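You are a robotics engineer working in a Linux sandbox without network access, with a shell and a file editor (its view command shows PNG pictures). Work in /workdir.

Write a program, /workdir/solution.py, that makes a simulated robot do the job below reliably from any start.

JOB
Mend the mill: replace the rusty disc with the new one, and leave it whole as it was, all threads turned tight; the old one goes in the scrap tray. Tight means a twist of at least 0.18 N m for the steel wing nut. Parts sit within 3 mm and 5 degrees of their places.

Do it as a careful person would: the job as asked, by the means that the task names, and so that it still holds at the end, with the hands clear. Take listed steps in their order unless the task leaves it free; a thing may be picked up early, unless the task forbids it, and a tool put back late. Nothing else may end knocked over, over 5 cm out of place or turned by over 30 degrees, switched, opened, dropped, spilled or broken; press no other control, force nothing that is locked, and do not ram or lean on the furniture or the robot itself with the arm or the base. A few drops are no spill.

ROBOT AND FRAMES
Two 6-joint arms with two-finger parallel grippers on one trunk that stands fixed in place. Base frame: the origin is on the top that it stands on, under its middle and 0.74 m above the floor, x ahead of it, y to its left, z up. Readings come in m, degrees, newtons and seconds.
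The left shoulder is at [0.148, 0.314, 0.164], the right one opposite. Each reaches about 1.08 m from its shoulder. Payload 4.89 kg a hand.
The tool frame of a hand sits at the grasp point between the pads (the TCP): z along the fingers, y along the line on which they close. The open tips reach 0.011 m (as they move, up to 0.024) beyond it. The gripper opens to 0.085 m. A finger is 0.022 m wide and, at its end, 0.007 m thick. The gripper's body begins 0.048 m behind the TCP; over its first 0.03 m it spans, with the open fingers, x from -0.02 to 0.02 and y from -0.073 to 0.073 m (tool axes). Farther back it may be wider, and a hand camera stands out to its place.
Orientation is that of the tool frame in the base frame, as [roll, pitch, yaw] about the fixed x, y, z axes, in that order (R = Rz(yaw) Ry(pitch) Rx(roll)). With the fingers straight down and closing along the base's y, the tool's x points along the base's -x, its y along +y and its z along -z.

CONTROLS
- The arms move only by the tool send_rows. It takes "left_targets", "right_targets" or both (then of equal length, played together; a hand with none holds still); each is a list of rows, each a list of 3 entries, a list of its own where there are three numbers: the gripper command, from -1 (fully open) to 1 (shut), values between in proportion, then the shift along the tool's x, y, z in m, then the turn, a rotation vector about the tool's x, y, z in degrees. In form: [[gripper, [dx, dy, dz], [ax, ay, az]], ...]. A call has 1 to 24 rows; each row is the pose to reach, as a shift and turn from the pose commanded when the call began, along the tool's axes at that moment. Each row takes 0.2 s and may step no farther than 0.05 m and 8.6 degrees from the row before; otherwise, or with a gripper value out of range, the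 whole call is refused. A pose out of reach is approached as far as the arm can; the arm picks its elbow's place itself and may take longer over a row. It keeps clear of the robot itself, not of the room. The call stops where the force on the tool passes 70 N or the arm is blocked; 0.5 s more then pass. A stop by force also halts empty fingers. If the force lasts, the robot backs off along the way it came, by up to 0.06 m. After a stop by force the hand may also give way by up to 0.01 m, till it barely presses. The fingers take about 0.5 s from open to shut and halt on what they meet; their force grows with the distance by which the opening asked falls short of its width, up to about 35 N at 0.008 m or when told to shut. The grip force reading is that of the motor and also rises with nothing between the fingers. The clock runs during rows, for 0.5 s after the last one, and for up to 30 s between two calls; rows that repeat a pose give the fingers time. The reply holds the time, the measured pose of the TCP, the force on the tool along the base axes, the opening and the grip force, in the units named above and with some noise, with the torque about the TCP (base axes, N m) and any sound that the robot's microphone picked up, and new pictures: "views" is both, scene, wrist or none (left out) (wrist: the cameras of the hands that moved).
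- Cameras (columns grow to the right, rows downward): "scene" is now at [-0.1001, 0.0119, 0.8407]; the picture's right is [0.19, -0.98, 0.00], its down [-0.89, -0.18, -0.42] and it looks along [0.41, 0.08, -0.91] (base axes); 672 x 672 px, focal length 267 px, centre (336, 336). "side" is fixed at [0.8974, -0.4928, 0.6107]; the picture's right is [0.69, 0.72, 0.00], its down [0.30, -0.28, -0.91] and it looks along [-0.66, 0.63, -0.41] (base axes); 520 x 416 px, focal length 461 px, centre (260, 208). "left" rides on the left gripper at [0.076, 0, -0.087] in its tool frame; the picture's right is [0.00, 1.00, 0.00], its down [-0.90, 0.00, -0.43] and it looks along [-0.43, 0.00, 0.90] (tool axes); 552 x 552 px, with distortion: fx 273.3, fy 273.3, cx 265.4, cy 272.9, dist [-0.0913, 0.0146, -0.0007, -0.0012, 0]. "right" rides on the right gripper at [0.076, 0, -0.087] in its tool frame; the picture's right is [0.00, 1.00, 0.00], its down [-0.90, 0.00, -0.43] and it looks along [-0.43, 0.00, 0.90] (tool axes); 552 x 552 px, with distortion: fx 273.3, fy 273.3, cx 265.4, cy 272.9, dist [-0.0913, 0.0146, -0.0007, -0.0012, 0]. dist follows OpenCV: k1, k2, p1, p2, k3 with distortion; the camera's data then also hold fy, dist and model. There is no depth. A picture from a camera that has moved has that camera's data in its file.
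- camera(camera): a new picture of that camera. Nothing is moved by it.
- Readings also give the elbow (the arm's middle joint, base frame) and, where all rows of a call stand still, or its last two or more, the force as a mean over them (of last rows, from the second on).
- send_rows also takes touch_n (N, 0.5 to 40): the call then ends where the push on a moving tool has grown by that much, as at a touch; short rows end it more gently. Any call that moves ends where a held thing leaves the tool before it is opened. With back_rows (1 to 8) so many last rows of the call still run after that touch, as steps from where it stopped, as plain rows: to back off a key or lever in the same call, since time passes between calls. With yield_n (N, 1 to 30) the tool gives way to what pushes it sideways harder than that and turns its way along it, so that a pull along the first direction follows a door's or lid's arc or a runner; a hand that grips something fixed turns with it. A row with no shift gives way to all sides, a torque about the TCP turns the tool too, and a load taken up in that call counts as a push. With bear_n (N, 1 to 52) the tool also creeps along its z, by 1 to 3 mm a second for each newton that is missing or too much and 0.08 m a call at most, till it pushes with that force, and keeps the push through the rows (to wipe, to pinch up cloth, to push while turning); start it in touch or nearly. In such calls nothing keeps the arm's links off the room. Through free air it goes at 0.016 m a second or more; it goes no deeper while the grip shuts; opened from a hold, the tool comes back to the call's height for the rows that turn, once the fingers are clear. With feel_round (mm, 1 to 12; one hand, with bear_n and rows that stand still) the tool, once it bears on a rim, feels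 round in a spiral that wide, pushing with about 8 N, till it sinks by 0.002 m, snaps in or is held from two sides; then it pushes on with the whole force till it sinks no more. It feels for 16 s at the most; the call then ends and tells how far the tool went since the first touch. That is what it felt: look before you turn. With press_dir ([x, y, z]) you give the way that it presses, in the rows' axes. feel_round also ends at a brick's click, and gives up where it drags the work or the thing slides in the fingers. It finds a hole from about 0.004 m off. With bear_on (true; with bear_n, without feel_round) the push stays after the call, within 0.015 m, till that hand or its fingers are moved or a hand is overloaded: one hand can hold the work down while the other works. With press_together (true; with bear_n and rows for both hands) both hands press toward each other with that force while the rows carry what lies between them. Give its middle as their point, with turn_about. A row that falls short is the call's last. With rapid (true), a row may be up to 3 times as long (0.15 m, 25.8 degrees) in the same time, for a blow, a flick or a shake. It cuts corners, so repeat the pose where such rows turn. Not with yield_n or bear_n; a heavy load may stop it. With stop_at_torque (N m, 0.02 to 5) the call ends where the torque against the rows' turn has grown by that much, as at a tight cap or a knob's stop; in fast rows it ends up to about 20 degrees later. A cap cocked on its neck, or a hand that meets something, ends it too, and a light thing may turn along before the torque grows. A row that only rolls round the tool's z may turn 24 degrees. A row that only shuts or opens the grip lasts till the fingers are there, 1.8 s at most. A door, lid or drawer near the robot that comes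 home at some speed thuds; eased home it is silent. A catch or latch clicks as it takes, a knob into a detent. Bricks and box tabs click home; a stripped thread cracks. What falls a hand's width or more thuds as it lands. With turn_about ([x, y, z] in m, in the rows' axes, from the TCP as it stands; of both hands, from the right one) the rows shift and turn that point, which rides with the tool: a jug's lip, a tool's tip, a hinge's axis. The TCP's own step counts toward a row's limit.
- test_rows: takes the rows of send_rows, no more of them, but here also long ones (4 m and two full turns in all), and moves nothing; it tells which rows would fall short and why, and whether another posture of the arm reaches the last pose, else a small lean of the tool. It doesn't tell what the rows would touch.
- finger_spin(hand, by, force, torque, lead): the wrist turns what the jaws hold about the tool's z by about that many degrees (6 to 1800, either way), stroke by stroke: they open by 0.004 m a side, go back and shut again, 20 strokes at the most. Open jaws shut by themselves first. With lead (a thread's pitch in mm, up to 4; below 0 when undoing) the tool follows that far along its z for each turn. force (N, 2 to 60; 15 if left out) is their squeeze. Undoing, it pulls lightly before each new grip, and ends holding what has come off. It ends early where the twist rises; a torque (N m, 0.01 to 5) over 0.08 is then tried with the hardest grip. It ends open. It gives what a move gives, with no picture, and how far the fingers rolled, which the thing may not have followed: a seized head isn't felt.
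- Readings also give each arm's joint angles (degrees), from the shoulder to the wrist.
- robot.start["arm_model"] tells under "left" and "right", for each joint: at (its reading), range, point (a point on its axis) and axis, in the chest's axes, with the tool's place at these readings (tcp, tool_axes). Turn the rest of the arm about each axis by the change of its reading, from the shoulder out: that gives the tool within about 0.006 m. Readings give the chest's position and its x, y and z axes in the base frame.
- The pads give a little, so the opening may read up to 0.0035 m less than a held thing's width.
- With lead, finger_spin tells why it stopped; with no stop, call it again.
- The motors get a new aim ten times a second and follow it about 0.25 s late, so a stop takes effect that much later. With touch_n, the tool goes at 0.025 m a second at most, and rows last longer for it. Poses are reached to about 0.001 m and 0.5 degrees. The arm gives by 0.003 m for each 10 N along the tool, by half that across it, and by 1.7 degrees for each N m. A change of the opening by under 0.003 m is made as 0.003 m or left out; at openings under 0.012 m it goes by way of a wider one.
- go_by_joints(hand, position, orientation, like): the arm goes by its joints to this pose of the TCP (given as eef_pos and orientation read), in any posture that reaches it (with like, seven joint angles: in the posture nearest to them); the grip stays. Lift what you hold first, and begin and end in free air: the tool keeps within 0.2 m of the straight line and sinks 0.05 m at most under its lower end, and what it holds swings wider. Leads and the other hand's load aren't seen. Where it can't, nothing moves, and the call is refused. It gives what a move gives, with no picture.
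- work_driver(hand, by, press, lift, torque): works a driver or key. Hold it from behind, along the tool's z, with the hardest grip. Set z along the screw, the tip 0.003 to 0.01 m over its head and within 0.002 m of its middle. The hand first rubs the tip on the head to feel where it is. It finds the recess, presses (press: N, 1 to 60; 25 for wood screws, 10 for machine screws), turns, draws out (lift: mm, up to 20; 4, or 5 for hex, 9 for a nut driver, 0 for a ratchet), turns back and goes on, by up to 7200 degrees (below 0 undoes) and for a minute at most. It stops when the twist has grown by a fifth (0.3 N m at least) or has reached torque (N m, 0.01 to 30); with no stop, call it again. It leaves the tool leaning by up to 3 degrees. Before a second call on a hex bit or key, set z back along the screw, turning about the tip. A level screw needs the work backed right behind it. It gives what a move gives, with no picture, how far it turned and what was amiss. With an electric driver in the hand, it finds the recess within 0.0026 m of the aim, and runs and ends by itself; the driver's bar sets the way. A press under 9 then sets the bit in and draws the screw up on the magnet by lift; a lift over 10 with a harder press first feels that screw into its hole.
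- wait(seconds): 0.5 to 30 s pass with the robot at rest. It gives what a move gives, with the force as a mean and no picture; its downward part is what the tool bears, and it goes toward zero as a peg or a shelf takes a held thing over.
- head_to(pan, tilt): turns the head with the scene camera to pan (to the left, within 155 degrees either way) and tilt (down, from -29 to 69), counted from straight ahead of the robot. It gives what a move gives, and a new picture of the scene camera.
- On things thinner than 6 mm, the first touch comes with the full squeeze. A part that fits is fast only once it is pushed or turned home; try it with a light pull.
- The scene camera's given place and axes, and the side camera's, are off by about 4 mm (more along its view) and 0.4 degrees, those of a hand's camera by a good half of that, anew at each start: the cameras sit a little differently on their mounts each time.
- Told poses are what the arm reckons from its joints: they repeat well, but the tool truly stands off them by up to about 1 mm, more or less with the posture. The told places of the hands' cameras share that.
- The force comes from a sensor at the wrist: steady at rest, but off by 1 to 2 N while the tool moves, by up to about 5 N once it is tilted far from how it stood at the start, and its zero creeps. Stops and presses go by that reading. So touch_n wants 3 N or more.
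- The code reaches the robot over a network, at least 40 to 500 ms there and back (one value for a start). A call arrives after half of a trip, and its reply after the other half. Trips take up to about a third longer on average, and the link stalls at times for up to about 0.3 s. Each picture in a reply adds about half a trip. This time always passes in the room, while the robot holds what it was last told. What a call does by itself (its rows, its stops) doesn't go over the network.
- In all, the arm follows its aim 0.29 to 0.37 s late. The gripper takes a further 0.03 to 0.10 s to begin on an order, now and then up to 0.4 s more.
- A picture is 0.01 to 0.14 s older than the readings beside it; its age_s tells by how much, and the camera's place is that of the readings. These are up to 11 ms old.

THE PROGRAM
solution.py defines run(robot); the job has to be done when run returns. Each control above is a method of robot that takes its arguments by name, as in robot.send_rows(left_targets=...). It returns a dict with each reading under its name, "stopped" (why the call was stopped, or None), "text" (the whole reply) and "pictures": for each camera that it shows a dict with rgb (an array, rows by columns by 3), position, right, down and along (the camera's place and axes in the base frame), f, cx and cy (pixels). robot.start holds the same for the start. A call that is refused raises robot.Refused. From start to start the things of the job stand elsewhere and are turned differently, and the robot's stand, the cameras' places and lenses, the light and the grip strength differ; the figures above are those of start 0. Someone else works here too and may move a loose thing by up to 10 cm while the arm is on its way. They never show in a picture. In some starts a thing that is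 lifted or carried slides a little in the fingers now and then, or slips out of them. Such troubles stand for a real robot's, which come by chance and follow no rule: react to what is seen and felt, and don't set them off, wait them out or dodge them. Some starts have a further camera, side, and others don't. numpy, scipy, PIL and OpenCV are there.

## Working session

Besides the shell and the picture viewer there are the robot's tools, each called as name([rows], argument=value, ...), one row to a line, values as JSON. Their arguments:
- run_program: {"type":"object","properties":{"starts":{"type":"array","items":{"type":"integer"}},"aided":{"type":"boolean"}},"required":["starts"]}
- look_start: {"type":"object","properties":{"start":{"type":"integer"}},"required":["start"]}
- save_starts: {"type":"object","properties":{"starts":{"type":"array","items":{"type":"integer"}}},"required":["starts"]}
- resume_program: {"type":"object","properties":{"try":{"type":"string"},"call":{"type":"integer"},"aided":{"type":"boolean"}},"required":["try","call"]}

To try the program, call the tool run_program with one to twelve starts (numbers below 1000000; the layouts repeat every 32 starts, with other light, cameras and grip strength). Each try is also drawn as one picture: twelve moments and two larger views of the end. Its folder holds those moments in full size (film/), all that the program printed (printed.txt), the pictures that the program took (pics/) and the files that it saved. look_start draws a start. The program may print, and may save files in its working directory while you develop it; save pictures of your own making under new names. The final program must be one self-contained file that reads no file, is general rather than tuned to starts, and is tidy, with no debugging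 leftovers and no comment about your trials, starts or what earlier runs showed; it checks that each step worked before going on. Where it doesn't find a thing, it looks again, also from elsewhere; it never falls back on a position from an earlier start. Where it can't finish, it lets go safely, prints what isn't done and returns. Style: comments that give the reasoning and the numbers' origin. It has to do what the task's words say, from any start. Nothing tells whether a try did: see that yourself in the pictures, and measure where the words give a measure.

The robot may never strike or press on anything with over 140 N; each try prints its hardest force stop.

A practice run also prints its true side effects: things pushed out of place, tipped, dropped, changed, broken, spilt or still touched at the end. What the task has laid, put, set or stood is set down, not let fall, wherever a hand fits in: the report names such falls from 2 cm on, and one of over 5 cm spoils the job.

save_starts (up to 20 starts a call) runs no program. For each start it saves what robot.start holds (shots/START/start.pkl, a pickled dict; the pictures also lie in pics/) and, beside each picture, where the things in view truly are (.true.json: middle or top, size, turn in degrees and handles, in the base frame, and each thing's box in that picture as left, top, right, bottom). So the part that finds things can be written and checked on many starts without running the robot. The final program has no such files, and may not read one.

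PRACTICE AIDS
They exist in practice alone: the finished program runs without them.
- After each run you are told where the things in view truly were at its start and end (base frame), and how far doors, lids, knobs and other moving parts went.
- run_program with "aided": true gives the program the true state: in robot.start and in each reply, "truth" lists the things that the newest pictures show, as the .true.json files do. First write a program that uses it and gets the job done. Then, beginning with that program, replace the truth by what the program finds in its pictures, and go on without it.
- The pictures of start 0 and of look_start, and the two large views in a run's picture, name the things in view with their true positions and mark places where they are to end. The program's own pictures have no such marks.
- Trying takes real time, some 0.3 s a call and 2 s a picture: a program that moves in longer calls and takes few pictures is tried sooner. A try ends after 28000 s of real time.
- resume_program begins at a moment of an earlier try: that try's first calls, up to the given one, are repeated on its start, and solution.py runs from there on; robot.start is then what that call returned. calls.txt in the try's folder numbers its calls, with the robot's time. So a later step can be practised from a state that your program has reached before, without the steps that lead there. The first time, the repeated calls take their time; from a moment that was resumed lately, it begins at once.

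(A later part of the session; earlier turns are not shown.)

```bash
cd /workdir; cat src/4_see.py src/5_world.py
```

```text
# ---------------------------------------------------------------- fitting shapes to pictures
# Steel mirrors the bench and the light varies, so things are known by their edges: a shape is a
# set of convex pieces, and its outlines are moved until they lie on edges in the pictures.

SURE = 0.3                    # a match (see there) that chance doesn't give


def lathe(*profile, at=np.eye(4)):
    """Corners (mm) of a turned piece, from pairs of place along z and radius."""
    angles = np.arange(28) * 2 * np.pi / 28
    return carry(at, [(r * np.cos(a), r * np.sin(a), z) for z, r in profile for a in angles])


def block(xs, ys, zs):
    return np.array(list(product(xs, ys, zs)), float)


class Shape:
    def __init__(self, *pieces):
        self.planes, ends, normals = [], [], []
        for corners in pieces:
            hull = ConvexHull(np.asarray(corners) * MM)
            self.planes.append(np.unique(hull.equations.round(7), axis=0))
            for face, neighbours in enumerate(hull.neighbors):
                for corner, other in enumerate(neighbours):
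                    pair = hull.equations[[face, other], :3]
                    if other > face and pair[0] @ pair[1] < 0.99999:
                        ends.append(hull.points[np.delete(hull.simplices[face], corner)])
                        normals.append(pair)
        self.ends, self.normals = np.array(ends), np.array(normals)
        self.sharp = (self.normals[:, 0] * self.normals[:, 1]).sum(1) < 0.5
        corners = self.ends.reshape(-1, 3)
        self.middle = (corners.min(0) + corners.max(0)) / 2
        self.size = norm(corners - self.middle).max()

    def hides(self, points, eye, margin=-0.2 * MM):
        """Whether the shape, grown by the margin, lies between the eye and each of the points."""
        hidden = np.zeros(len(points), bool)
        near = np.flatnonzero(sight_gaps(points, eye, self.middle[None])[:, 0] < self.size + margin)
        for planes in self.planes:
            here, there = (p @ planes[:, :3].T + planes[:, 3] - margin for p in (points[near], eye))
            with np.errstate(divide="ignore", invalid="ignore"):
                cut = here / (here - there)
            enter = np.where(here > 0, np.where(there > 0, 2, cut), 0).max(1)
            hidden[near] |= enter < np.where((here <= 0) & (there > 0), cut, 1).min(1)
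        return hidden

    def outline(self, eye, spacing):
        """Evenly spaced points on the silhouettes and sharp edges seen from the eye, and their directions."""
        facing = np.einsum("ek,efk->ef", eye - self.ends[:, 0], self.normals) > 0
        ends = self.ends[(facing[:, 0] != facing[:, 1]) | (self.sharp & facing.any(1))]
        ways = ends[:, 1] - ends[:, 0]
        reach = np.cumsum(norm(ways))
        marks = np.arange(spacing / 2, reach[-1], spacing)
        edge = np.searchsorted(reach, marks)
        points = ends[edge, 1] - unit(ways[edge]) * (reach[edge] - marks)[:, None]
        shown = ~self.hides(points, eye)
        return points[shown], unit(ways[edge])[shown]


def sight_gaps(points, eye, places):
    """How near the lines of sight from the eye to the points come to each of some places."""
    length, ways = norm(points - eye)[:, None], unit(points - eye)
    along = ways @ (places - eye).T
    nearest = np.clip(along, 0, length)
    return np.sqrt(np.maximum(norm(places - eye) ** 2 - 2 * nearest * along + nearest ** 2, 0))


def sample(image, pixels):
    """The image between its pixels, for any array of (column, row)."""
    flat = np.asarray(pixels, np.float32).reshape(-1, 2) - 0.5
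    padded = np.resize(flat, (-(-len(flat) // 1024), 1024, 2))
    values = cv2.remap(image, padded, None, cv2.INTER_LINEAR, borderMode=cv2.BORDER_REPLICATE)
    return values.reshape(-1, *image.shape[2:])[:len(flat)].reshape(np.shape(pixels)[:-1] + image.shape[2:])


class View:
    """A picture of a hand's camera, and what stood in the way when it was taken."""

    FAINT = 0.035                                      # a slope of log colour per pixel that is barely an edge

    def __init__(self, hand, picture, robot, shapes):
        self.hand, self.robot, self.shapes = hand, robot, shapes
        self.told = pose(picture["position"], np.column_stack([picture[k] for k in ("right", "down", "along")]))
        self.focal = np.array([picture["f"], picture.get("fy", picture["f"])])
        self.centre, self.lens = np.array([picture["cx"], picture["cy"]]), picture.get("dist", np.zeros(5))
        self.size = np.array(picture["rgb"].shape[1::-1])
        # In logarithms a shadow only adds a constant, and halving the grey part favours changes of colour.
        self.logs = np.log(cv2.GaussianBlur(picture["rgb"].astype(np.float32), (0, 0), 0.9) + 15)
        down, right = np.gradient(self.logs - self.logs.mean(2, keepdims=True) / 2, axis=(0, 1))
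        xx, yy, xy = ((a * b).sum(2) for a, b in ((right, right), (down, down), (right, down)))
        self.slopes = np.dstack([xx + yy, xx - yy, 2 * xy])
        # Edge directions with their angles doubled, so that dark on light counts like light on dark.
        self.grain = self.slopes / (self.slopes[..., :1] + self.FAINT ** 2)

    @property
    def camera(self):
        return self.told @ self.hand.mount_error

    def project(self, points, camera=None):
        local = carry(inverse(self.camera if camera is None else camera), points)
        x, y = np.moveaxis(np.clip(local[..., :2] / np.maximum(local[..., 2:], 1e-4), -1.6, 1.6), -1, 0)
        (k1, k2, p1, p2, k3), r = self.lens, x * x + y * y
        grow = 1 + r * (k1 + r * (k2 + r * k3))
        return self.centre + self.focal * np.stack([x * grow + 2 * p1 * x * y + p2 * (r + 2 * x * x),
                                                    y * grow + 2 * p2 * x * y + p1 * (r + 2 * y * y)], -1)

    def shows(self, points, without=(), margin=1.5 * MM):
        """Whether points are in the picture, and behind neither the robot nor a known thing."""
        eye, pixels = self.camera[:3, 3], self.project(points)
        shown = ((pixels > 5) & (pixels < self.size - 5)).all(1)
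        shown[shown] = (sight_gaps(points[shown], eye, self.robot[:, :3]) > self.robot[:, 3] + margin).all(1)
        for name, (shape, frame) in self.shapes.items():
            if name not in without:
                shown[shown] = ~shape.hides(carry(inverse(frame), points[shown]), carry(inverse(frame), eye), margin)
        return shown

    def outline(self, shape, frame, without=(), spacing=3):
        """A shape's outline points here (its own frame; so many pixels apart), the directions
        across them in the picture, and the share of the outline that these points are."""
        eye = carry(inverse(frame), self.camera[:3, 3])
        points, ways = shape.outline(eye, spacing * norm(eye - shape.middle) / self.focal[0])
        along = unit(self.project(carry(frame, points + MM * ways)) - self.project(carry(frame, points)))
        shown = self.shows(carry(frame, points), without)
        return points[shown], along[shown, ::-1] * (1, -1), shown.mean()


def doubled(across):
    return np.stack([across[..., 0] ** 2 - across[..., 1] ** 2, 2 * across[..., 0] * across[..., 1]], -1)


def match(views, shape, frame, without=(), moves=np.zeros((1, 3))):
    """How well the outlines lie on edges, 1 at best and about 0 by chance, for each of some
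    small moves of the shape. What is hidden counts a little against it."""
    total, weight = np.zeros(len(moves)), 1e-9
    for view in views:
        points, across, share = view.outline(shape, frame, without)
        if len(points):
            middle = carry(frame, points.mean(0))
            pixels = view.project(carry(frame, points)) + (view.project(middle + moves) - view.project(middle))[:, None]
            total += share * (sample(view.grain, pixels)[..., 1:] * doubled(across)).sum(2).mean(1)
        weight += share
    return total / max(weight, 0.6)


def search(views, shape, frames, reach, step, without=()):
    """Pairs of match and frame, the best first: each frame at its best move along the bench."""
    moves = block(*[np.arange(-reach, reach + step / 2, step)] * 2, [0])
    scores = [match(views, shape, frame, without, moves) for frame in frames]
    found = [(score.max(), pose(moves[score.argmax()]) @ frame) for score, frame in zip(scores, frames)]
    return sorted(found, key=lambda entry: -entry[0])


def nudge(values):
    """A small change of pose: three shifts in mm and three turns in degrees."""
    return pose(np.multiply(values[:3], MM), Rotation.from_rotvec(np.radians(values[3:])).as_matrix())


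def fit(views, shape, frame, free, without=(), reaches=(6, 4, 3, 2, 2), mount=False):
    """Move a shape onto the edges of some views, looking so many pixels to either side.

    free(frame, values) gives the frame changed by up to three values, in mm or degrees. With
    mount, the camera's seat on the hand is fitted too; the data sheet has it within 3 mm and
    0.25 degrees.
    """
    hand, count = views[0].hand, 9 if mount else 3
    stiffness, moved = np.r_[[1e-3] * 3, [3.0 ** -2] * 3, [0.25 ** -2] * 3][:count], np.zeros(count)
    for reach in reaches:
        steps, slopes, misses, weights = np.arange(-reach - 0.5, reach + 0.6, 0.25), [], [], []
        for view in views:
            points, across, _ = view.outline(shape, frame, without)
            if not len(points):
                continue

            def place(values):
                camera = view.camera @ nudge(values[3:]) if mount else view.camera
                return view.project(carry(free(frame, values[:3]), points), camera)
            pixels = place(np.zeros(count))
            seen = sample(view.slopes, pixels[:, None] + steps[:, None] * across[:, None])
            square = np.maximum((seen[..., 1:] * doubled(across)[:, None]).sum(2), 0)
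            peaks = (square[:, 1:-1] > square[:, :-2]) & (square[:, 1:-1] >= square[:, 2:])
            worth = peaks * (square / (square + (2 * View.FAINT) ** 2) * np.exp(-0.7 * (steps / reach) ** 2))[:, 1:-1]
            # The peak's middle is the mean of the pixel round it, weighted by the strength.
            near = square * (np.abs(steps - steps[1 + worth.argmax(1), None]) < 1.1) + 1e-12
            misses.append(near @ steps / near.sum(1))
            weights.append(worth.max(1))
            slopes.append(np.column_stack([((place(0.1 * one) - pixels) * across).sum(1) / 0.1 for one in np.eye(count)]))
        if not misses:
            break
        slopes, misses, weights, change = np.vstack(slopes), np.hstack(misses), np.hstack(weights), np.zeros(count)
        for _ in range(5):
            # Neighbouring points err together, by about a pixel: ten of them count as one.
            trust = 0.1 * weights / (1 + ((misses - slopes @ change) / (0.35 * reach)) ** 2)
            normal = slopes.T * trust @ slopes + np.diag(stiffness)
            change = np.linalg.solve(normal, slopes.T * trust @ misses - stiffness * moved)
        frame, moved = free(frame, change[:3]), moved + change
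        if mount:
            hand.mount_error = hand.mount_error @ nudge(change[3:])
    return frame


def on_bench(frame, values):
    """What stands on the bench can shift along it and turn about the upright."""
    return pose(frame[:3, 3] + (values[0] * MM, values[1] * MM, 0), turn(Z, values[2])[:3, :3] @ frame[:3, :3])


def in_fingers(frame, values):
    """What is pinched can slide and turn only in the plane of the pads."""
    return frame @ nudge((values[0], 0, values[1], 0, values[2], 0))


def best_fit(views, shape, frames, reach, step, without=()):
    """Match and frame of the best of some frames on the bench, after search and fit."""
    fitted = [fit(views, shape, frame, on_bench, without)
              for _, frame in search(views, shape, frames, reach, step, without)[:3]]
    return max(((match(views, shape, frame, without)[0], frame) for frame in fitted), key=lambda entry: entry[0])


# ---------------------------------------------------------------- the mill and its parts
# Sizes were measured in close pictures; shapes and rods are given in mm. The mill's frame lies on
# the shaft, in the plane where the nuts seat: x up, z out of the mill. A part's frame lies in its
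# flat face, z along its bore; a nut's wings spread along x.

SHAFT_HEIGHT = 0.125
STUD = 0.060                  # the two studs lie this far to either side of the shaft
THREAD = 0.006                # a nut is free after six turns of 1 mm
NUT_OFF = 0.016               # and 3 mm clear of its stud's tip when it is this far out
DISC_HOME = -0.053            # where the disc's face lies when it is home
# The disc leaves the shaft after 31 mm. With the yoke 37 mm back it can be lifted out between
# the sleeves with 3 mm to spare on both sides, and the yoke still hangs on the studs.
DISC_OUT, YOKE_OUT = 0.034, 0.037
HOPPER_BACK, HOPPER_TOP = 144.5, 116.5
TRAY_SIZE, TRAY_FLOOR, TRAY_WALL = np.array([0.144, 0.124]), 0.004, 0.030
# The mill is bolted halfway along its bench and faces the front edge, which is about this far off.
BENCH_DEPTH, BENCH_HALF, MILL_INSET = 0.7, 0.6, 0.176


def disc_pieces(z=0):
    at = shift(z=z)
    return lathe((0.7, 42), (4.5, 42), (8.5, 38), at=at), lathe((8.5, 13.2), (42, 13.2), at=at)


def wing(side):
    edge = [(6.5, 3), (10, 3.5), (15, 8), (17.8, 13), (17.8, 17.5), (15.5, 20), (11.5, 19), (7.5, 14.5), (5.5, 8.5)]
    return [(side * x, y, z) for x, z in edge for y in (-1.7, 1.7)]


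BODY_PIECES = [lathe((-89, 31), (-69, 42), (-54, 42)), lathe((-180, 30), (-89, 30)),
               lathe((40, 23), (80, 50), (HOPPER_TOP, 54), at=shift(z=-HOPPER_BACK) @ turn(Y, 90)),
               block((-6.5, 6.5), (-60, 60), (-70.5, -61)),
               *(lathe((-74, 10.2), (-59.5, 10.2), at=shift(y=y)) for y in (-60, 60))]
YOKE_PIECES = [block((-7, 7), (-60, 60), (-8, -0.5)), lathe((-9, 12), (4.7, 12)), lathe((4.7, 2.7), (16.2, 2.7)),
               lathe((16.2, 12), (25.5, 12)), *(lathe((-59.5, 8.3), (0.2, 8.3), at=shift(y=y)) for y in (-60, 60))]
STAND_PIECES = [block((-125, -115), (-42, 42), (-176, -72)), block((-125, 0), (-24, 24), (-146, -96)),
                block((-110, 15), (-12, 12), (-214, -180)), lathe((-304, 16), (-204, 16), at=shift(x=-95))]
WHOLE_MILL = Shape(*BODY_PIECES, *YOKE_PIECES, *disc_pieces(DISC_HOME / MM))
BARE_MILL, YOKE = Shape(*BODY_PIECES, *STAND_PIECES), Shape(*YOKE_PIECES)
HOPPER_RIM = Shape(lathe((-0.5, 53), (0, 53)))
BENCH = Shape(block((-BENCH_DEPTH / MM, 0), (-BENCH_HALF / MM, BENCH_HALF / MM), (-0.5, 0)))


def mill_pose(x, y, heading):
    return aimed((x, y, SHAFT_HEIGHT), turn(Z, heading)[:3, 0], Z)


def rods(frame, *rows):
    """Cylinders from rows of (end, end, radius)."""
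    return [cylinder(*carry(frame, np.array([a, b]) * MM), radius * MM) for a, b, radius in rows]


def mill_solids(mill):
    return rods(mill,
                ((80, 0, -144), (117, 0, -144), 55), ((55, 0, -144), (80, 0, -144), 50),    # hopper
                ((30, 0, -144), (55, 0, -144), 36),
                ((0, 0, -210), (0, 0, -79), 32), ((0, 0, -84), (0, 0, -53), 45),            # body, bell
                ((0, -62, -66), (0, 62, -66), 12),                                          # lugs
                ((-125, 0, -121), (0, 0, -121), 26), ((-125, 0, -124), (-110, 0, -124), 64),  # stand
                ((-105, 0, -204), (0, 0, -204), 14), ((-95, 0, -302), (-95, 0, -204), 17))  # crank


def yoke_solids(mill, slide):
    yoke = mill @ shift(z=slide)
    sleeves = [((0, v, -59), (0, v, 0), 8) for v in (-60, 60)]
    studs = [((0, v, -59), (0, v, 13), 2.5) for v in (-60, 60)]
    return (rods(yoke, *sleeves, ((0, 0, -11), (0, 0, 26), 12)) + rods(mill, *studs)
            + [box(yoke, np.array([-7, -60, -8]) * MM, np.array([7, 60, 0]) * MM)])


def tray_solids(tray):
    """Its four walls, thickened by what its place may be off."""
    walls = []
    for axis, side in product((0, 1), (-1, 1)):
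        low, high = np.r_[-TRAY_SIZE / 2 - 0.006, 0], np.r_[TRAY_SIZE / 2 + 0.006, TRAY_WALL + 0.002]
        low[axis], high[axis] = np.sort(side * (TRAY_SIZE[axis] / 2 + np.array([-0.003, 0.006])))
        walls.append(box(tray, low, high))
    return walls


def bench_solids(bench, side):
    """The bench (its frame: on the front edge, x outward) and the room round it.

    Walls are assumed right behind it and beside the end where the idle arm stands. On the
    working arm's side (the sign of y) the shoulder overhangs the end, so only low things can be there.
    """
    def beyond(xs, near, top):
        ys = np.sort([side * near, side * 2 * np.sign(near)])
        return box(bench, (xs[0], ys[0], -1), (xs[1], ys[1], top))
    return [box(bench, (-BENCH_DEPTH, -BENCH_HALF, -0.12), (0, BENCH_HALF, 0)),
            box(bench, (-1, -2, -1), (-BENCH_DEPTH - 0.01, 2, 2)), beyond((-1, 2), -BENCH_HALF - 0.035, 2),
            beyond((-1, 0), BENCH_HALF, 0.06), beyond((-1, 0), BENCH_HALF + 0.2, 0.3),
            beyond((-1, -0.35), BENCH_HALF, 0.3)]


def ring(radius, height, size, count):
    angles = np.arange(count) * 2 * np.pi / count
    return [(radius * np.cos(a), radius * np.sin(a), height, size) for a in angles]


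def side_hold(tilt, height, depth):
    """The tool in a part's frame: coming from +x, tilted from the bore's axis by so much, with
    the camera towards the part's face and the finger tips reaching past the axis by depth."""
    lean = turn(Y, tilt)[:3, :3]
    along = -lean[:, 2]
    return aimed(Z * height + along * (depth - tip_reach(0)), along, lean[:, 0])


class Kind:
    """A kind of loose thing: its shape, and the ways it can rest with its middle over the origin."""

    def __init__(self, shape, radius, solids, period, tumbles=()):
        self.shape, self.radius, self.solids = shape, radius * MM, solids
        step = min(15, 360 // radius)                  # degrees; its rim moves by 6 mm for each
        frames = [turn(Z, yaw) for yaw in range(0, period, step)]
        frames += [turn(Z, yaw) @ tumble for tumble in tumbles for yaw in range(0, 360, step)]
        self.rests = [pose(carry(frame, shape.middle) * (-1, -1, 0)) @ self.grounded(frame) for frame in frames]

    def grounded(self, frame):
        return shift(z=-carry(frame, self.shape.ends)[..., 2].min()) @ frame

    def record(self, link, name, frame):
        link.record(name, self.shape, frame, self.solids(frame))


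class Part(Kind):
    """A kind of thing that the fingers take, about a gauge thick where they pinch it."""

    def __init__(self, shape, steps, period, tumbles, balls, gauge, pad_height, opening):
        super().__init__(shape, steps[0][2], lambda frame: rods(frame, *[((0, 0, a), (0, 0, b), r) for a, b, r in steps]),
                         period, tumbles)
        self.balls, self.turns = np.array(balls) * MM, range(0, 360, max(period, 15))
        self.gauge, self.pad_height, self.opening = gauge * MM, pad_height * MM, opening * MM

    def load(self, hold):
        """Its balls in the frame of a tool that holds it so."""
        return np.column_stack([carry(inverse(hold), self.balls[:, :3]), self.balls[:, 3]])


TRAY = Kind(Shape(*(block(*sides, (0, 30)) for s in (-1, 1)
                    for sides in (((s * 72, s * 75), (-59, 59)), ((-69, 69), (s * 62, s * 65))))),
            radius=90, solids=tray_solids, period=180)
# A nut is pinched flat by both wings, above its hub; fallen over, it rests on its hub and one wing.
NUT = Part(Shape(lathe((0, 7.3), (9, 6.7)), wing(-1), wing(1), lathe((8.5, 3.2), (9.3, 3.2))),
           steps=[(0, 20, 18)], period=180, tumbles=[turn(X, 90) @ turn(Z, roll) for roll in (-17, 17)],
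           balls=[(0, 0, 7, 7), (10, 0, 13, 7), (-10, 0, 13, 7)], gauge=4.5, pad_height=23, opening=32)
# A disc is pinched by its hub; fallen over, it rests on its rim and the hub's end.
DISC = Part(Shape(*disc_pieces(), lathe((41.5, 6.3), (42.3, 6.3))),
            steps=[(0, 10, 42), (10, 42, 14)], period=1, tumbles=[turn(Y, 127.5)],
            balls=ring(37, 5, 5.5, 20) + ring(22, 6, 6, 8) + [(0, 0, 29, 14)], gauge=27.5, pad_height=26.5, opening=40)
```

```bash
cd /workdir; cat src/6_eyes.py
```

```text
# ---------------------------------------------------------------- looking
# Only the hands' cameras are used: the others may be blocked, and can't come near enough.

CELL = 0.005                  # the bench is mapped in squares of this size
TALL = 0.28                   # the leaflet is the tallest thing on it, with 0.265


def disk(size):
    return cv2.getStructuringElement(cv2.MORPH_ELLIPSE, (2 * round(size / CELL / 2) + 1,) * 2)


class Eyes:
    def __init__(self, link):
        self.link = link
        self.hand = self.mill = self.bench = None
        self.views = []                                # those of the survey

    def shoot(self, hand):
        picture = self.link.call("camera", camera=hand.name)["pictures"][hand.name]
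        robot = np.vstack([post_balls(), *(h.arm.balls(h.joints, h.width) for h in self.link.hands.values())])
        return View(hand, picture, robot, self.link.shapes)

    def glance(self, hand, point):
        """Look towards a point from high up, in a room not known yet: the shoulder doesn't turn."""
        now = hand.joints
        postures = np.array(list(product([now[0]], [np.clip(now[1], -8, 4)], range(45, 96, 10), range(0, 181, 15),
                                         range(30, 151, 15), range(-165, 166, 15))), float)
        cameras = hand.arm.tools(postures) @ CAMERA
        place, sight = cameras[:, :3, 3], (cameras @ turn(X, 11))[:, :3, 2]
        cost = (2 * norm(unit(point - place) - sight) + 2 * abs(place[:, 2] - 0.62)
                + norm((place - point)[:, :2]) + 0.2 * norm((postures - now) * SWEEP))
        room = hand.room()
        for goal in postures[np.argsort(cost)[:300]]:
            if (room(between(now, goal, 0.03)) > min(0.03, room(now)[0] - 0.003)).all():
                with suppress(NoRoom):
                    hand.travel(hand.arm.tools(goal)[0])
                    break
        self.views.append(self.shoot(hand))

    def look(self, point, distance, others=(), without=()):
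        """A view of a point, with a clear line of sight and unlike some other views.

        The point is put 10 degrees above the picture's middle, as the fingers fill the bottom.
        """
        hand = self.hand
        cameras = np.array([pose(point) @ turn(Z, side) @ turn(Y, 180 + slant) @ turn(Z, roll) @ shift(z=-distance) @ turn(X, -10)
                            for slant, side in [(0, 0), *product((20, 38, 55), range(0, 360, 45))]
                            for roll in range(0, 360, 30)])
        cameras = cameras[(cameras @ inverse(CAMERA))[:, 2, 3] > 0.08]     # above parts not found yet
        tools, parts = cameras @ inverse(CAMERA), np.linspace(0.15, 1, 18)
        sights = point + (cameras[:, None, :3, 3] - point) * parts[:, None]
        solids = post_solids() + hand.other.solids + self.link.solids(without=("room", *without))
        clear = (np.min([solid(sights) for solid in solids], 0) / (parts * distance)).min(1)
        cost = (0.1 * np.maximum(0.2 - clear, 0) + 0.006 * (1 + cameras[:, 2, 2])
                + 0.004 * np.nan_to_num(norm((hand.arm.solve(tools) - hand.joints) * SWEEP)))
        for view in others:
            cost += 0.01 * np.maximum(1 - norm(twist(inverse(view.told) @ cameras)) / 120, 0)
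            cost += 0.01 * np.maximum(1 - norm(cameras[:, :3, 2] - view.told[:3, 2]) / 0.6, 0)
        best, = hand.best([(index,) for index in range(len(tools))], lambda index: [tools[index]],
                          lambda index: cost[index], "look", width=max(hand.width, hand.opening))
        hand.travel(tools[best])
        return self.shoot(hand)

    def look_round(self, point, distance, count, without=()):
        views = []
        for _ in range(count):
            views.append(self.look(point, distance, views, without))
        return views

    # ---- the first survey

    def survey(self):
        """Find the mill and map its bench; choose the working hand and park the other one."""
        link = self.link
        feet = np.array([hand.arm.shoulder for hand in link.hands.values()])
        # Until it has been seen, all that is low counts as taken, but for the shoulders' own room.
        link.things["clutter"] = [lambda p: np.maximum(p[..., 2] - 0.3, 0.32 - norm((p[..., None, :] - feet)[..., :2]).min(-1))]
        for ahead, aside in ((0.12, 0.08), (0.25, 0.25), (0.1, -0.2), (0.45, 0)):
            for hand, foot in zip(link.hands.values(), feet):
                self.glance(hand, np.array([ahead, np.sign(foot[1]) * aside, 0]))
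            quality, mill = self.spot_mill(feet)
            if quality > 0.3:
                break
        else:
            raise Trouble("the mill wasn't found")
        self.set_mill(mill, aimed(carry(mill, (-SHAFT_HEIGHT, 0, MILL_INSET)), Z, mill[:3, 2]))

        # The arm on the emptier half of the bench does the work.
        crowd = self.map_bench()
        side = 1 if crowd[:, :crowd.shape[1] // 2].sum() > crowd[:, crowd.shape[1] // 2:].sum() else -1
        self.hand = max(link.hands.values(), key=lambda hand: side * hand.arm.shoulder @ self.bench[:3, 1])
        link.things["room"] = bench_solids(self.bench, side)
        self.park(self.hand.other)

        self.views.append(self.look(carry(self.bench, (-0.15, side * 0.17, 0)), 0.45))
        close = self.look_round(carry(mill, (0, 0, -0.03)), 0.22, 4, without=("mill", "yoke", "rusty disc"))
        self.views += close
        own = list(link.shapes)
        _, mill = search(close, WHOLE_MILL, [on_bench(mill, (0, 0, yaw)) for yaw in range(-8, 9, 2)], 0.016, 0.002, own)[0]
        mill = fit(close, WHOLE_MILL, mill, on_bench, own, reaches=(10, 8, 6, 4, 3, 2, 2, 2), mount=True)
        if match(close, WHOLE_MILL, mill, own)[0] < 0.35:
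            raise Trouble("the mill wasn't made out from near")
        self.set_mill(mill, aimed(carry(mill, (-SHAFT_HEIGHT, 0, MILL_INSET)), Z, mill[:3, 2]))
        moves = np.arange(-0.06, 0.06, MM)[:, None] * mill[:3, 2]
        self.bench = pose(moves[match(self.views[-5:], BENCH, self.bench, moves=moves).argmax()]) @ self.bench
        link.things["room"] = bench_solids(self.bench, side)
        self.map_bench()
        return close

    def spot_mill(self, feet):
        """Match and pose of the mill in far views: first its hopper's rim, then the way it faces."""
        tiles = [shift(x, y, SHAFT_HEIGHT + HOPPER_TOP * MM) for x in np.arange(-0.4, 0.7, 0.08) for y in np.arange(-0.6, 0.61, 0.08)
                 if norm(feet[:, :2] - (x, y)).min() > 0.15]
        whole = list(self.link.shapes)
        return max((best_fit(self.views, WHOLE_MILL, [mill_pose(*rim[:2, 3], heading) @ shift(z=HOPPER_BACK * MM)
                                                      for heading in range(0, 360, 4)], 0.008, 0.002, whole)
                    for _, rim in search(self.views, HOPPER_RIM, tiles, 0.04, 0.004)[:3]), key=lambda entry: entry[0])

    def set_mill(self, mill, bench):
        self.mill, self.bench = mill, bench
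        self.link.record("mill", BARE_MILL, mill, mill_solids(mill))
        self.link.record("yoke", YOKE, mill, yoke_solids(mill, 0))
        DISC.record(self.link, "rusty disc", mill @ shift(z=DISC_HOME))

    def cells(self):
        xs, ys = np.arange(CELL / 2 - BENCH_DEPTH, 0, CELL), np.arange(CELL / 2 - BENCH_HALF, BENCH_HALF, CELL)
        return carry(self.bench, block(xs, ys, [0])).reshape(len(xs), len(ys), 3)

    def map_bench(self):
        """Take what is wider than a loose part and wasn't seen to be bare for a tall obstacle.

        Bench and tray have far more red than blue, even in shadow; paper and steel have under
        half of that. Returns where something other than the yellow bench was seen.
        """
        cells = self.cells()
        seen, low, bare = np.zeros((3, *cells.shape[:2]), bool)
        for view in self.views:
            shown = view.shows(cells.reshape(-1, 3), margin=0.008).reshape(seen.shape)
            if shown.mean() > 0.05:
                logs = sample(view.logs, view.project(cells))
                tints = logs[..., :2] - logs[..., 2:]
                warm = tints > (0.62, 0.45) * np.percentile(tints[shown], 70, axis=0)
                seen, low, bare = seen | shown, low | shown & warm[..., 0], bare | shown & warm[..., 1]
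        known = [capsule(*carry(self.mill, [(-SHAFT_HEIGHT, 0, z) for z in (-0.3, 0.03)]), 0.1), capsule(0 * Z, 0 * Z, 0.12),
                 *(capsule(*[hand.arm.shoulder * (1, 1, 0)] * 2, 0.3) for hand in self.link.hands.values())]
        taken = (~low & (seen | np.all([solid(cells) > 0 for solid in known], 0))).astype(np.uint8)
        # Closing fills in where the bench shows through the open ends of the leaflet's tent.
        taken = cv2.morphologyEx(cv2.morphologyEx(taken, cv2.MORPH_OPEN, disk(0.11)), cv2.MORPH_CLOSE, disk(0.12))
        apart = np.float32(ndimage.distance_transform_edt(1 - taken) * CELL - 0.025 if taken.any() else taken + 1)
        back, corner = inverse(self.bench), np.array([-BENCH_HALF, -BENCH_DEPTH])

        def clutter(points):
            flat = carry(back, points)[..., 1::-1] - corner
            inside = np.clip(flat, 0, (2 * BENCH_HALF, BENCH_DEPTH))
            return outside(sample(apart, inside / CELL) + norm(flat - inside), points[..., 2] - TALL)
        self.link.things["clutter"] = [clutter]
        return seen & ~bare

    def park(self, hand):
        """Stand an arm upright, its shoulder's housing towards the front edge."""
        postures = [([swing, lean, 30, 120, 125, 90],) for swing in range(-90, 121, 15) for lean in (0, -15)]
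        posture, = hand.best(postures, hand.arm.tools,
                             lambda joints: 1e-5 * abs(joints[1]) - 0.01 * hand.arm.chain(joints)[1][0] @ self.bench[:3, 0],
                             "park the idle arm", width=hand.width)
        hand.travel(hand.arm.tools(posture)[0])

    # ---- loose things

    def in_tray(self, point):
        return "tray" in self.link.shapes and (abs(carry(inverse(self.link.frame("tray")), point)[:2]) < TRAY_SIZE / 2).all()

    def resting(self, views, name, kind, point, reach):
        """Match and frame of a thing that rests in some way within reach of a point."""
        ground = pose((*point[:2], TRAY_FLOOR * self.in_tray(point)))
        quality, frame = best_fit(views, kind.shape, [ground @ rest for rest in kind.rests], reach, reach / 12)
        return quality * (kind is not DISC or rusty(views, frame) == (name == "rusty disc")), frame

    def spot(self, view, name, kind):
        """The best guess at a thing in one view: tried where the bench shows edges that nothing known explains."""
        cells, size = self.cells()[1:-1, 1:-1] + 0.01 * Z, round(2 * kind.radius / CELL)
        shown = view.shows(cells.reshape(-1, 3), margin=0.004).reshape(cells.shape[:2])
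        edges = cv2.blur(np.float32(view.grain[..., 0] > 0.7), (3, 3))
        busy = sample(edges, view.project(cells)) * shown * (self.link.things["clutter"][0](cells) > -0.015)
        busy = ndimage.gaussian_filter(busy, size / 3, mode="constant")
        peaks = (busy == ndimage.maximum_filter(busy, size)) & (busy > 0.02)
        return max((self.resting([view], name, kind, point, 0.008 + kind.radius / 2)
                    for point in cells[peaks][np.argsort(-busy[peaks])[:6]]), key=lambda entry: entry[0], default=(0, None))

    def tour(self, near):
        """Views of the bench, at first round a point and then farther afield, each place twice."""
        places = sorted(carry(self.bench, block((-0.13, -0.38), (-0.32, -0.11, 0.11, 0.32), [0])), key=lambda p: norm(p - near))
        seen = [[] for _ in range(len(places) + 1)]
        for index in (0, 0, 0, *range(1, len(seen)), 0, *range(1, len(seen))):
            with suppress(NoRoom):
                seen[index].append(self.look([near, *places][index], 0.38 if index else 0.3, seen[index]))
                yield seen[index][-1]

    def find(self, name, kind, views=()):
        """Find a loose thing, put it on record and give its frame.

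        It is looked for where it is on record, then in the views given, then on a tour that
        begins there or else under the hand.
        """
        distance, near = 0.18 + kind.radius, self.hand.pose[:3, 3] * (1, 1, 0)
        if name in self.link.shapes:
            frame = self.link.frame(name)
            near = carry(frame, kind.shape.middle)
            views = [self.look(near, distance, without=[name])]
            seen = fit(views, kind.shape, frame, on_bench, [name])
            # A part that hasn't moved is known better from where the fingers left it.
            if (match(views, kind.shape, seen, [name])[0] > SURE and norm(seen[:3, 3] - frame[:3, 3]) < 2.5 * MM
                    and norm(twist(inverse(frame) @ seen)) < 10):
                return frame
            self.link.forget(name)
        for view in chain(views, self.tour(near)):
            quality, frame = self.spot(view, name, kind)
            if quality > SURE:
                point = carry(frame, kind.shape.middle)
                quality, frame = self.resting(self.look_round(point, distance, 2), name, kind, point, 0.012)
                if quality > SURE:
                    kind.record(self.link, name, frame)
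                    return frame
        raise Trouble(f"the {name} can't be found")

    # ---- parts in the fingers and on the mill

    def held_disc(self, hold):
        """The hold as it really is on a disc that should be held so; None if that can't be seen."""
        views, tool = [self.shoot(self.hand)], self.hand.pose
        frames = [in_fingers(tool @ inverse(hold), values) for values in product(*[range(-12, 13, 4)] * 2, range(-16, 17, 8))]
        scores = [match(views, DISC.shape, frame)[0] for frame in frames]
        frames = [fit(views, DISC.shape, frames[index], in_fingers, reaches=(8, 6, 4, 3, 2, 2)) for index in np.argsort(scores)[-4:]]
        frame = max(frames, key=lambda frame: match(views, DISC.shape, frame)[0])
        return inverse(frame) @ tool if match(views, DISC.shape, frame)[0] > SURE else None

    def nut_on(self, views, side):
        """How far out the nut is on a stud and how its wings stand; None where there is no nut."""
        outs, own = np.arange(0, 13) * MM, [f"nut {side}"]
        angles, stud = range(-90, 90, 10), self.mill @ shift(y=side * STUD)
        scores = np.array([match(views, NUT.shape, stud @ turn(Z, angle), own, outs[:, None] * stud[:3, 2]) for angle in angles])
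        angle, out = np.unravel_index(scores.argmax(), scores.shape)
        return (outs[out], angles[angle]) if scores.max() > SURE else None


def rusty(views, frame):
    """Whether a disc's hub and plate are red rather than grey or, by mirroring the bench, yellow."""
    points = carry(frame, np.array(ring(28, 9, 0, 16) + ring(10, 42, 0, 16))[:, :3] * MM)
    logs = np.vstack([sample(view.logs, view.project(points)) for view in views])
    return np.median(logs[:, 0] - logs[:, 1]) > 0.45
```

```bash
cd /workdir; cat src/7_job.py
```

```text
# ---------------------------------------------------------------- the job
# The camera post stands right before the mill, so no hand can face a nut squarely. A hand
# from above turns it like a pawl instead: one open finger pushes the upper wing over, the other
# pushes it down and round, half a turn for each loop. The points (mm from the stud: the second
# finger's inner face across, the tips up) come from a plane contact model and leave 3 mm of
# play all round; the third number is how far from upright the wing has been pushed by then.
PAWL_WIDTH = 0.034
STROKES = ([(-10.5, -14, -25), (-15, 0, -25), (-18, 5, -25), (-21, 9, -25), (-25, 10, -20),
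            (-33, 12, 15), (-42, 10, 48), (-48, 7, 68), (-50, 8, 70)],
           [(-46, 11, 70), (-28, 13.5, 70), (-10, 14.5, 70), (-7, 11, 70), (-11, 2, 92),
            (-10.5, -10, 140), (-9, -17, 155)])
FIRST_FREE = (3, 2)           # the point of each stroke that can be reached straight from above
TIGHT = 0.30                  # N m: well over the 0.18 asked, as the reading is good to 0.05


def backed(tool, by):
    return tool @ shift(z=-by)


def raised(tool, by):
    return shift(z=by) @ tool


class Job:
    def __init__(self, robot):
        self.link = Link(robot)
        self.things = self.link.things
        self.eyes = Eyes(self.link)
        self.hand = self.mill = None
        self.holds = {}                                # part -> the tool's pose in its frame
        self.seats = {}                                # part -> its frame where it came off the mill
        self.spots = {}                                # part -> its frame where it was stood
        self.slide = 0.0                               # how far the yoke is out

    def on_mill(self, side, out, lean=0):
        return self.mill @ shift(0, side * STUD, out) @ turn(Z, lean)

    @property
    def outward(self):
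        return self.mill[:3, 2]

    # ---- getting ready

    def prepare(self):
        self.hand = self.eyes.survey()
        self.mill = self.eyes.mill
        self.things["mill"], self.things["yoke"] = mill_solids(self.mill), yoke_solids(self.mill, 0)
        self.things["rusty disc"] = DISC.solids(self.on_mill(0, DISC_HOME))
        for side in (-1, 1):
            self.things[f"nut {side}"] = NUT.solids(self.on_mill(side, 0))

    # ---- holding things

    def reach(self, tool, opening, name, by=0.04):
        """Bring the open fingers round a part, along their length."""
        hand = self.hand
        hand.travel(backed(tool, by), opening)
        if hand.line(tool, 0.01, touch_n=8):
            hand.line(backed(tool, by))
            raise Trouble(f"the fingers met something on their way to the {name}")

    def clasp(self, gauge, name):
        """Shut the fingers on something that thick, and let the arm follow it sideways."""
        hand = self.hand
        hand.grip(0)
        if abs(hand.width - gauge) > 0.002 + gauge / 10:
            raise Trouble(f"the fingers missed the {name}")
        hand.line(hand.aim @ shift(y=(inverse(hand.aim) @ hand.pose)[1, 3]))

    def lower(self, tool, name):
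        """Set what is held down until it is felt to stand; tool is where that is expected."""
        hand = self.hand
        if not (hand.line(raised(tool, 0.005), 3 * MM, touch_n=5) or hand.line(raised(tool, -0.015), 0.8 * MM, touch_n=3.5)):
            raise Trouble(f"the {name} wasn't felt to stand")

    def let_go(self, opening):
        self.hand.load = None
        self.hand.grip(opening)

    def free_spots(self, kind):
        """Frames on the bare table close to its front edge, x towards the edge.

        With a part upright in the side hold the camera is below the table's top, so it has
        to hang beyond the edge, which allows 90 mm at most.
        """
        edge, solids = self.eyes.edge, [s for name, group in self.things.items() if name != "room" for s in group]
        solids += post_solids() + [hand.arm.foot() for hand in self.link.hands.values()]
        spots = [edge @ shift(-inset, along, 0) for inset in (0.09, 0.075, 0.06) for along in np.arange(-0.5, 0.51, 0.02)]
        places = np.array([spot[:3, 3] for spot in spots]) + Z * 0.01
        gaps = np.min([solid(places) for solid in solids], 0)
        return [spot @ turn(Z, yaw) for spot, gap in zip(spots, gaps) if gap > kind.radius + 0.025
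                for yaw in (0, -15, 15, -30, 30)]

    def spot_cost(self, spot):
        """Spots are filled from the robot's middle outwards, and as far from the edge as can be."""
        return 0.03 * abs(spot[1, 3]) + 0.1 * (inverse(self.eyes.edge) @ spot)[0, 3]

    def stand(self, name, kind, hold, spot):
        """Carry a part to a spot and leave it standing there."""
        hand, tool = self.hand, spot @ hold
        hand.travel(raised(tool, 0.03))
        self.lower(tool, name)
        self.spots[name] = hand.aim @ inverse(hold)
        self.let_go(kind.opening)
        hand.line(backed(hand.aim, 0.045))
        self.things[name] = kind.solids(spot)

    def take(self, name, kind):
        """Take a part from the spot where it was stood, in its side hold."""
        hand, hold = self.hand, self.holds[name]
        now = self.eyes.find(name, self.spots[name])
        if now is not None and norm(now[:3, 3] - self.spots[name][:3, 3]) > 0.005 and kind is DISC:
            self.fetch(name, kind, now)
        self.reach(self.spots[name] @ hold, kind.opening, name, 0.045)
        self.clasp(kind.gauge, name)
        del self.things[name]
        hand.load = kind.load(hold)
        hand.move(Z * 0.03, 0.01)

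    def push_on(self, home, name):
        """Push what is held onto its stud or shaft, until the tool is at home."""
        hand = self.hand

        def short():
            return (hand.pose[:3, 3] - home[:3, 3]) @ self.outward
        hand.line(pose(-0.004 * self.outward) @ home, 1.5 * MM, touch_n=6)
        if short() > 0.003:
            hand.send([hand.aim] * 3, bear_n=8, feel_round=4, press_dir=(-self.outward @ hand.aim[:3, :3]).tolist())
        if short() > 0.003:
            raise Trouble(f"the {name} didn't go on")

    # ---- the nuts

    def pawl(self, side, way, lean, out, points):
        """Tool poses for points of the strokes; way is 1 to undo, and the nut is so far out."""
        frame = self.on_mill(side, out, lean)
        tool = side_hold(90, 0.0215, tip_reach(0) - tip_reach(PAWL_WIDTH))
        return [frame @ shift(up * MM, -way * (across * MM + PAWL_WIDTH / 2), 0) @ tool for across, up, _ in points]

    def pawl_lean(self, side, way):
        """The lean about the stud that keeps the loop best clear of knob and post."""
        def poses(lean):
            loop = [p for out in (0, THREAD) for p in self.pawl(side, way, lean, out, STROKES[0] + STROKES[1])]
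            return loop + [backed(loop[-1], 0.06)]
        return self.hand.best([(lean,) for lean in range(-30, 31, 5)], poses, lambda lean: abs(lean) * 0.0001,
                              "turn a nut", width=PAWL_WIDTH, without=[f"nut {side}"])[0]

    def enter_pawl(self, side, way, lean, out, wings):
        """Lower the fingers beside wings that stand at that angle; tells which stroke is next."""
        stroke = int((way * (wings - lean) + 30) % 180 > 100)
        entry = self.pawl(side, way, lean, out, STROKES[stroke])[FIRST_FREE[stroke]]
        self.reach(entry, PAWL_WIDTH, "nut", 0.03)
        return stroke

    def undo_nut(self, side):
        hand, name = self.hand, f"nut {side}"

        def poses(tilt, lean, depth):
            hold = side_hold(tilt, NUT.pad_height, depth)
            on, off = (self.on_mill(side, out, lean) @ hold for out in (THREAD, NUT_OFF))
            return [backed(on, 0.04), on, off, backed(off, 0.04)]
        options = list(product((75, 79, 83), range(-45, 46, 5), (0.017, 0.012, 0.007)))
        tilt, slant, depth = hand.best(options, poses,
                                       lambda tilt, lean, depth: abs(lean) * 0.00008 + tilt * 0.0004 - depth * 0.4,
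                                       "take a nut off", width=[NUT.opening] * 2 + [NUT.gauge] * 2, without=[name])
        lean = self.pawl_lean(side, 1)
        stroke = self.enter_pawl(side, 1, lean, 0, 0)
        points = STROKES[stroke][FIRST_FREE[stroke]:] + STROKES[1 - stroke]
        if hand.send(self.pawl(side, 1, lean, 0, points), touch_n=25):
            raise Trouble("a nut doesn't turn")
        loop = STROKES[stroke] + STROKES[1 - stroke]
        rows = [p for count in range(1, 13) for p in self.pawl(side, 1, lean, min(count * 0.0005, THREAD), loop)]
        # The last loop leaves the wings just short of the pinch, which so turns the nut on, not back.
        angles = [angle + 180 * (stroke and index >= len(STROKES[1])) for index, (_, _, angle) in enumerate(loop)]
        end = angles[0] + (slant - lean - 10 - angles[0]) % 180
        points = [point for point, angle in zip(loop, angles) if angle <= end]
        points.append([np.interp(end, angles, values) for values in zip(*loop)])
        hand.send(rows + self.pawl(side, 1, lean, THREAD, points))
        hand.line(backed(hand.aim, 0.045))

        hold = self.holds[name] = side_hold(tilt, NUT.pad_height, depth)
        self.reach(self.on_mill(side, THREAD, slant) @ hold, NUT.opening, "nut")
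        self.clasp(NUT.gauge, "nut")
        self.seats[name] = hand.aim @ inverse(hold)
        del self.things[name]
        hand.load = NUT.load(hold)
        if hand.move(self.outward * (NUT_OFF - THREAD), 3 * MM, touch_n=10):
            raise Trouble("a nut is still on its thread")
        hand.line(backed(hand.aim, 0.04))
        spot, = hand.best([(spot,) for spot in self.free_spots(NUT)],
                          lambda spot: [raised(spot @ hold, 0.03), spot @ hold, backed(spot @ hold, 0.045)],
                          self.spot_cost, "stand a nut", width=NUT.opening)
        self.stand(name, NUT, hold, spot)

    def fit_nut(self, side):
        hand, name = self.hand, f"nut {side}"
        self.take(name, NUT)
        # It was pinched while it hung on the stud, half of its 2 mm of play too low.
        home = raised(self.seats[name] @ self.holds[name], 0.0007)
        before = pose(self.outward * (NUT_OFF - THREAD)) @ home
        hand.travel(backed(before, 0.04))
        self.eyes.shoot(hand, 'held nut')
        hand.line(before)
        self.push_on(home, "nut")
        self.let_go(PAWL_WIDTH)
        hand.line(backed(hand.aim, 0.04))
        self.things[name] = NUT.solids(self.on_mill(side, THREAD))

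    def press_wing(self, nut, stroke, rows, rest):
        """Creep on along a stroke until the nut is tight; False if the stroke ends first.

        The twist is the force at the wrist times its lever, which ends at the pushing finger's
        edge. The arm gives by a centimetre meanwhile, so it is steered back onto the way.
        """
        hand, torque = self.hand, 0.0
        way = np.array([p[:3, 3] for a, b in zip(rows, rows[1:]) for p in straight(a, b, 0.3 * MM)])
        for _ in range(40):
            at = int(np.argmin(norm(way - hand.pose[:3, 3])))
            if at >= len(way) - 4:
                return False
            ahead = unit(way[at + 4] - way[at])
            step = ahead * np.interp(torque, (0, TIGHT), (2.5 * MM, 0.8 * MM)) + 0.8 * (way[at] - hand.pose[:3, 3])
            force = (hand.force(pose(step) @ hand.aim) - rest) @ nut[:3, :3]
            edge = carry(inverse(nut), hand.pose[:3, 3]) + (-tip_reach(PAWL_WIDTH), (0.5 - stroke) * PAWL_WIDTH, 0)
            torque = np.cross(edge, force)[2]
            log('      twist %.3f'%torque,stroke,edge*1e3,force,hand.reading('ft_torque')*100)
            if torque > TIGHT or norm(force) > 50:
                break
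        hand.line(pose(hand.pose[:3, 3] - 0.002 * ahead, hand.aim[:3, :3]))
        if torque < TIGHT:
            hand.line(backed(hand.aim, 0.045))
            raise Trouble("a nut jams")
        return True

    def tighten_nut(self, side):
        hand, name = self.hand, f"nut {side}"
        lean = self.pawl_lean(side, -1)
        first = self.enter_pawl(side, -1, lean, THREAD, twist(inverse(self.mill) @ self.seats[name])[2])
        rest = hand.force(hand.aim)
        # 24 strokes run the nut down its thread; a few more allow for a late start of the thread.
        for count in range(32):
            stroke = (first + count) % 2
            points = STROKES[stroke][0 if count else FIRST_FREE[stroke]:]
            rows = self.pawl(side, -1, lean, max(THREAD - count * 0.00025, 0), points)
            if hand.send(rows, touch_n=10) and self.press_wing(self.on_mill(side, 0, lean), stroke, rows, rest):
                log('   tight at stroke',count)
                hand.line(backed(hand.aim, 0.045))
                if count < 18:
                    raise Trouble("a nut jams before it is down")
                self.things[name] = NUT.solids(self.on_mill(side, 0))
                return
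        hand.line(backed(hand.aim, 0.045))
        raise Trouble("a nut doesn't come tight")

    # ---- the yoke and the discs

    def slide_yoke(self, goal):
        """Slide the yoke along its studs by a sleeve, between the bar and the disc."""
        hand = self.hand

        def tool(side, tilt, lean, slide):
            return self.on_mill(side, slide, lean) @ side_hold(tilt, -0.024, 0.011)

        def poses(*grasp):
            return [backed(tool(*grasp, self.slide), 0.04), tool(*grasp, self.slide),
                    tool(*grasp, goal), backed(tool(*grasp, goal), 0.04)]
        grasp = hand.best([(side, tilt, lean) for side in (-1, 1) for tilt in (75, 85) for lean in (-15, 0, 15)],
                          poses, lambda side, tilt, lean: abs(lean) * 0.0002 + (85 - tilt) * 0.0001,
                          "slide the yoke", width=0.03, without=["yoke"])
        self.reach(tool(*grasp, self.slide), 0.03, "yoke")
        self.clasp(0.0155, "yoke")
        start, beyond = hand.pose[:3, 3], 0.003 if goal == 0 else 0
        hand.move(self.outward * (goal - beyond - self.slide), 3 * MM, touch_n=10)
        self.slide += (hand.pose[:3, 3] - start) @ self.outward
        self.things["yoke"] = yoke_solids(self.mill, self.slide)
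        self.let_go(0.03)
        hand.line(backed(hand.aim, 0.04))
        if abs(self.slide - goal) > 0.0025:
            raise Trouble("the yoke sticks on its studs")

    def draw_disc(self):
        hand = self.hand
        self.eyes.find_tray()

        def poses(tilt, lean, depth):
            hold = side_hold(tilt, DISC.pad_height, depth)
            home, off = (self.on_mill(0, DISC_HOME + out, lean) @ hold for out in (0, DISC_OUT))
            return [backed(home, 0.04), home, off, raised(off, 0.03), raised(off, 0.06)]
        options = list(product(range(66, 79, 2), range(-24, 25, 4), (0.013, 0.009)))
        tilt, lean, depth = hand.best(options, poses,
                                      lambda tilt, lean, depth: abs(lean) * 0.0001 + tilt * 0.0002 - depth * 0.4,
                                      "draw the disc", width=[DISC.opening] * 2 + [DISC.gauge] * 3, without=["rusty disc"])
        hold = self.holds["new disc"] = side_hold(tilt, DISC.pad_height, depth)
        self.reach(self.on_mill(0, DISC_HOME, lean) @ hold, DISC.opening, "rusty disc")
        self.clasp(DISC.gauge, "rusty disc")
        self.seats["new disc"] = hand.aim @ inverse(hold)
        del self.things["rusty disc"]
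        hand.load = DISC.load(hold)
        self.eyes.shoot(hand, 'held rusty')
        if hand.move(self.outward * DISC_OUT, 4 * MM, touch_n=15) or hand.move(Z * 0.06, 5 * MM, touch_n=10):
            raise Trouble("the rusty disc doesn't come free")

    def scrap_disc(self):
        """Lay the rusty disc in the tray: rim first, as the camera keeps it from lying flat."""
        hand, hold = self.hand, self.holds["new disc"]
        tray = self.eyes.tray

        def tool(yaw, tip):
            rim = tray @ shift(z=TRAY_FLOOR) @ turn(Z, yaw) @ shift(x=-DISC.radius)
            return rim @ turn(Y, -tip) @ shift(x=DISC.radius) @ hold

        def poses(*how):
            return [raised(tool(*how), 0.04), tool(*how), backed(tool(*how), 0.05)]
        how = hand.best([(yaw, tip) for yaw in range(0, 360, 10) for tip in range(5, 31, 5)], poses,
                        lambda yaw, tip: tip * 0.0006, "reach into the tray", width=DISC.opening)
        hand.travel(poses(*how)[0])
        self.lower(tool(*how), "rusty disc")
        self.let_go(DISC.opening)
        hand.line(backed(hand.aim, 0.05))
        self.things["rusty disc"] = DISC.solids(tray @ shift(z=TRAY_FLOOR))
        self.eyes.find_tray()

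    def fetch(self, name, kind, place=None):
        """Move a part from where it stands to a spot where the side hold can take it."""
        hand, place = self.hand, self.eyes.find(name) if place is None else place
        self.things[name] = kind.solids(place)
        final = self.holds.get(name, side_hold(78, kind.pad_height, kind.pad_depth))

        def top_hold(tilt, flip):
            return side_hold(tilt, 0.03, 0.014) @ turn(Z, flip)

        def poses(yaw, *how):
            tool = place @ turn(Z, yaw) @ top_hold(*how)
            return [backed(tool, 0.05), tool, raised(tool, 0.02)]
        yaw, *how = hand.best([(yaw, tilt, flip) for yaw in range(0, 360, 15) for tilt in (0, 15, 30, 45) for flip in (0, 180)],
                              poses, lambda yaw, tilt, flip: tilt * 0.0002, f"pick up the {name}", width=0.055, without=[name])
        hold = top_hold(*how)
        self.reach(poses(yaw, *how)[1], 0.055, name, 0.05)
        self.clasp(kind.gauge, name)
        del self.things[name]
        hand.load = kind.load(hold)
        hand.move(Z * 0.02, 0.01)

        # Each pinch centres the hub one way; set crosswise, the two centre it both ways.
        def both(spot, cross):
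            first, second = spot @ turn(Z, cross) @ hold, spot @ final
            return [raised(first, 0.03), first, backed(first, 0.045)], [backed(second, 0.045), second, raised(second, 0.03)]
        options = [(spot, cross) for spot in self.free_spots(kind) for cross in (-90, 90)]
        fine = hand.gaps([both(*option)[0] for option in options], width=kind.opening) > 0.004
        spot, cross = hand.best([o for o, ok in zip(options, fine) if ok], lambda *o: both(*o)[1],
                                lambda spot, cross: self.spot_cost(spot), f"stand the {name}", width=kind.opening)
        self.stand(name, kind, turn(Z, cross) @ hold, spot)
        self.spots[name] = spot

    def fit_disc(self):
        hand = self.hand
        self.take("new disc", DISC)
        home = self.seats["new disc"] @ self.holds["new disc"]
        before = pose(self.outward * DISC_OUT) @ home
        hand.travel(raised(before, 0.06))
        self.eyes.shoot(hand, 'held new')
        if hand.line(before, 5 * MM, touch_n=6):
            raise Trouble("the new disc doesn't go in before the shaft")
        self.push_on(home, "new disc")
        self.let_go(DISC.opening)
        hand.line(backed(hand.aim, 0.04))
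        self.things["new disc"] = DISC.solids(self.on_mill(0, DISC_HOME))

    def fetch_twice(self):
        for _ in range(3):
            try:
                return self.fetch("new disc", DISC)
            except Trouble as e:
                log('AGAIN', e)
                self.let_go(0.06)
                self.hand.line(backed(self.hand.aim, 0.05))

    def steps(self):
        return [("prepare", self.prepare), ("fetch", self.fetch_twice),
                ("undo 1", lambda: self.undo_nut(1)), ("undo -1", lambda: self.undo_nut(-1)),
                ("yoke out", lambda: self.slide_yoke(YOKE_OUT)),
                ("draw", self.draw_disc), ("scrap", self.scrap_disc),
                ("fit disc", self.fit_disc),
                ("yoke in", lambda: self.slide_yoke(0)),
                ("fit 1", lambda: self.fit_nut(1)), ("tighten 1", lambda: self.tighten_nut(1)),
                ("fit -1", lambda: self.fit_nut(-1)), ("tighten -1", lambda: self.tighten_nut(-1))]
```

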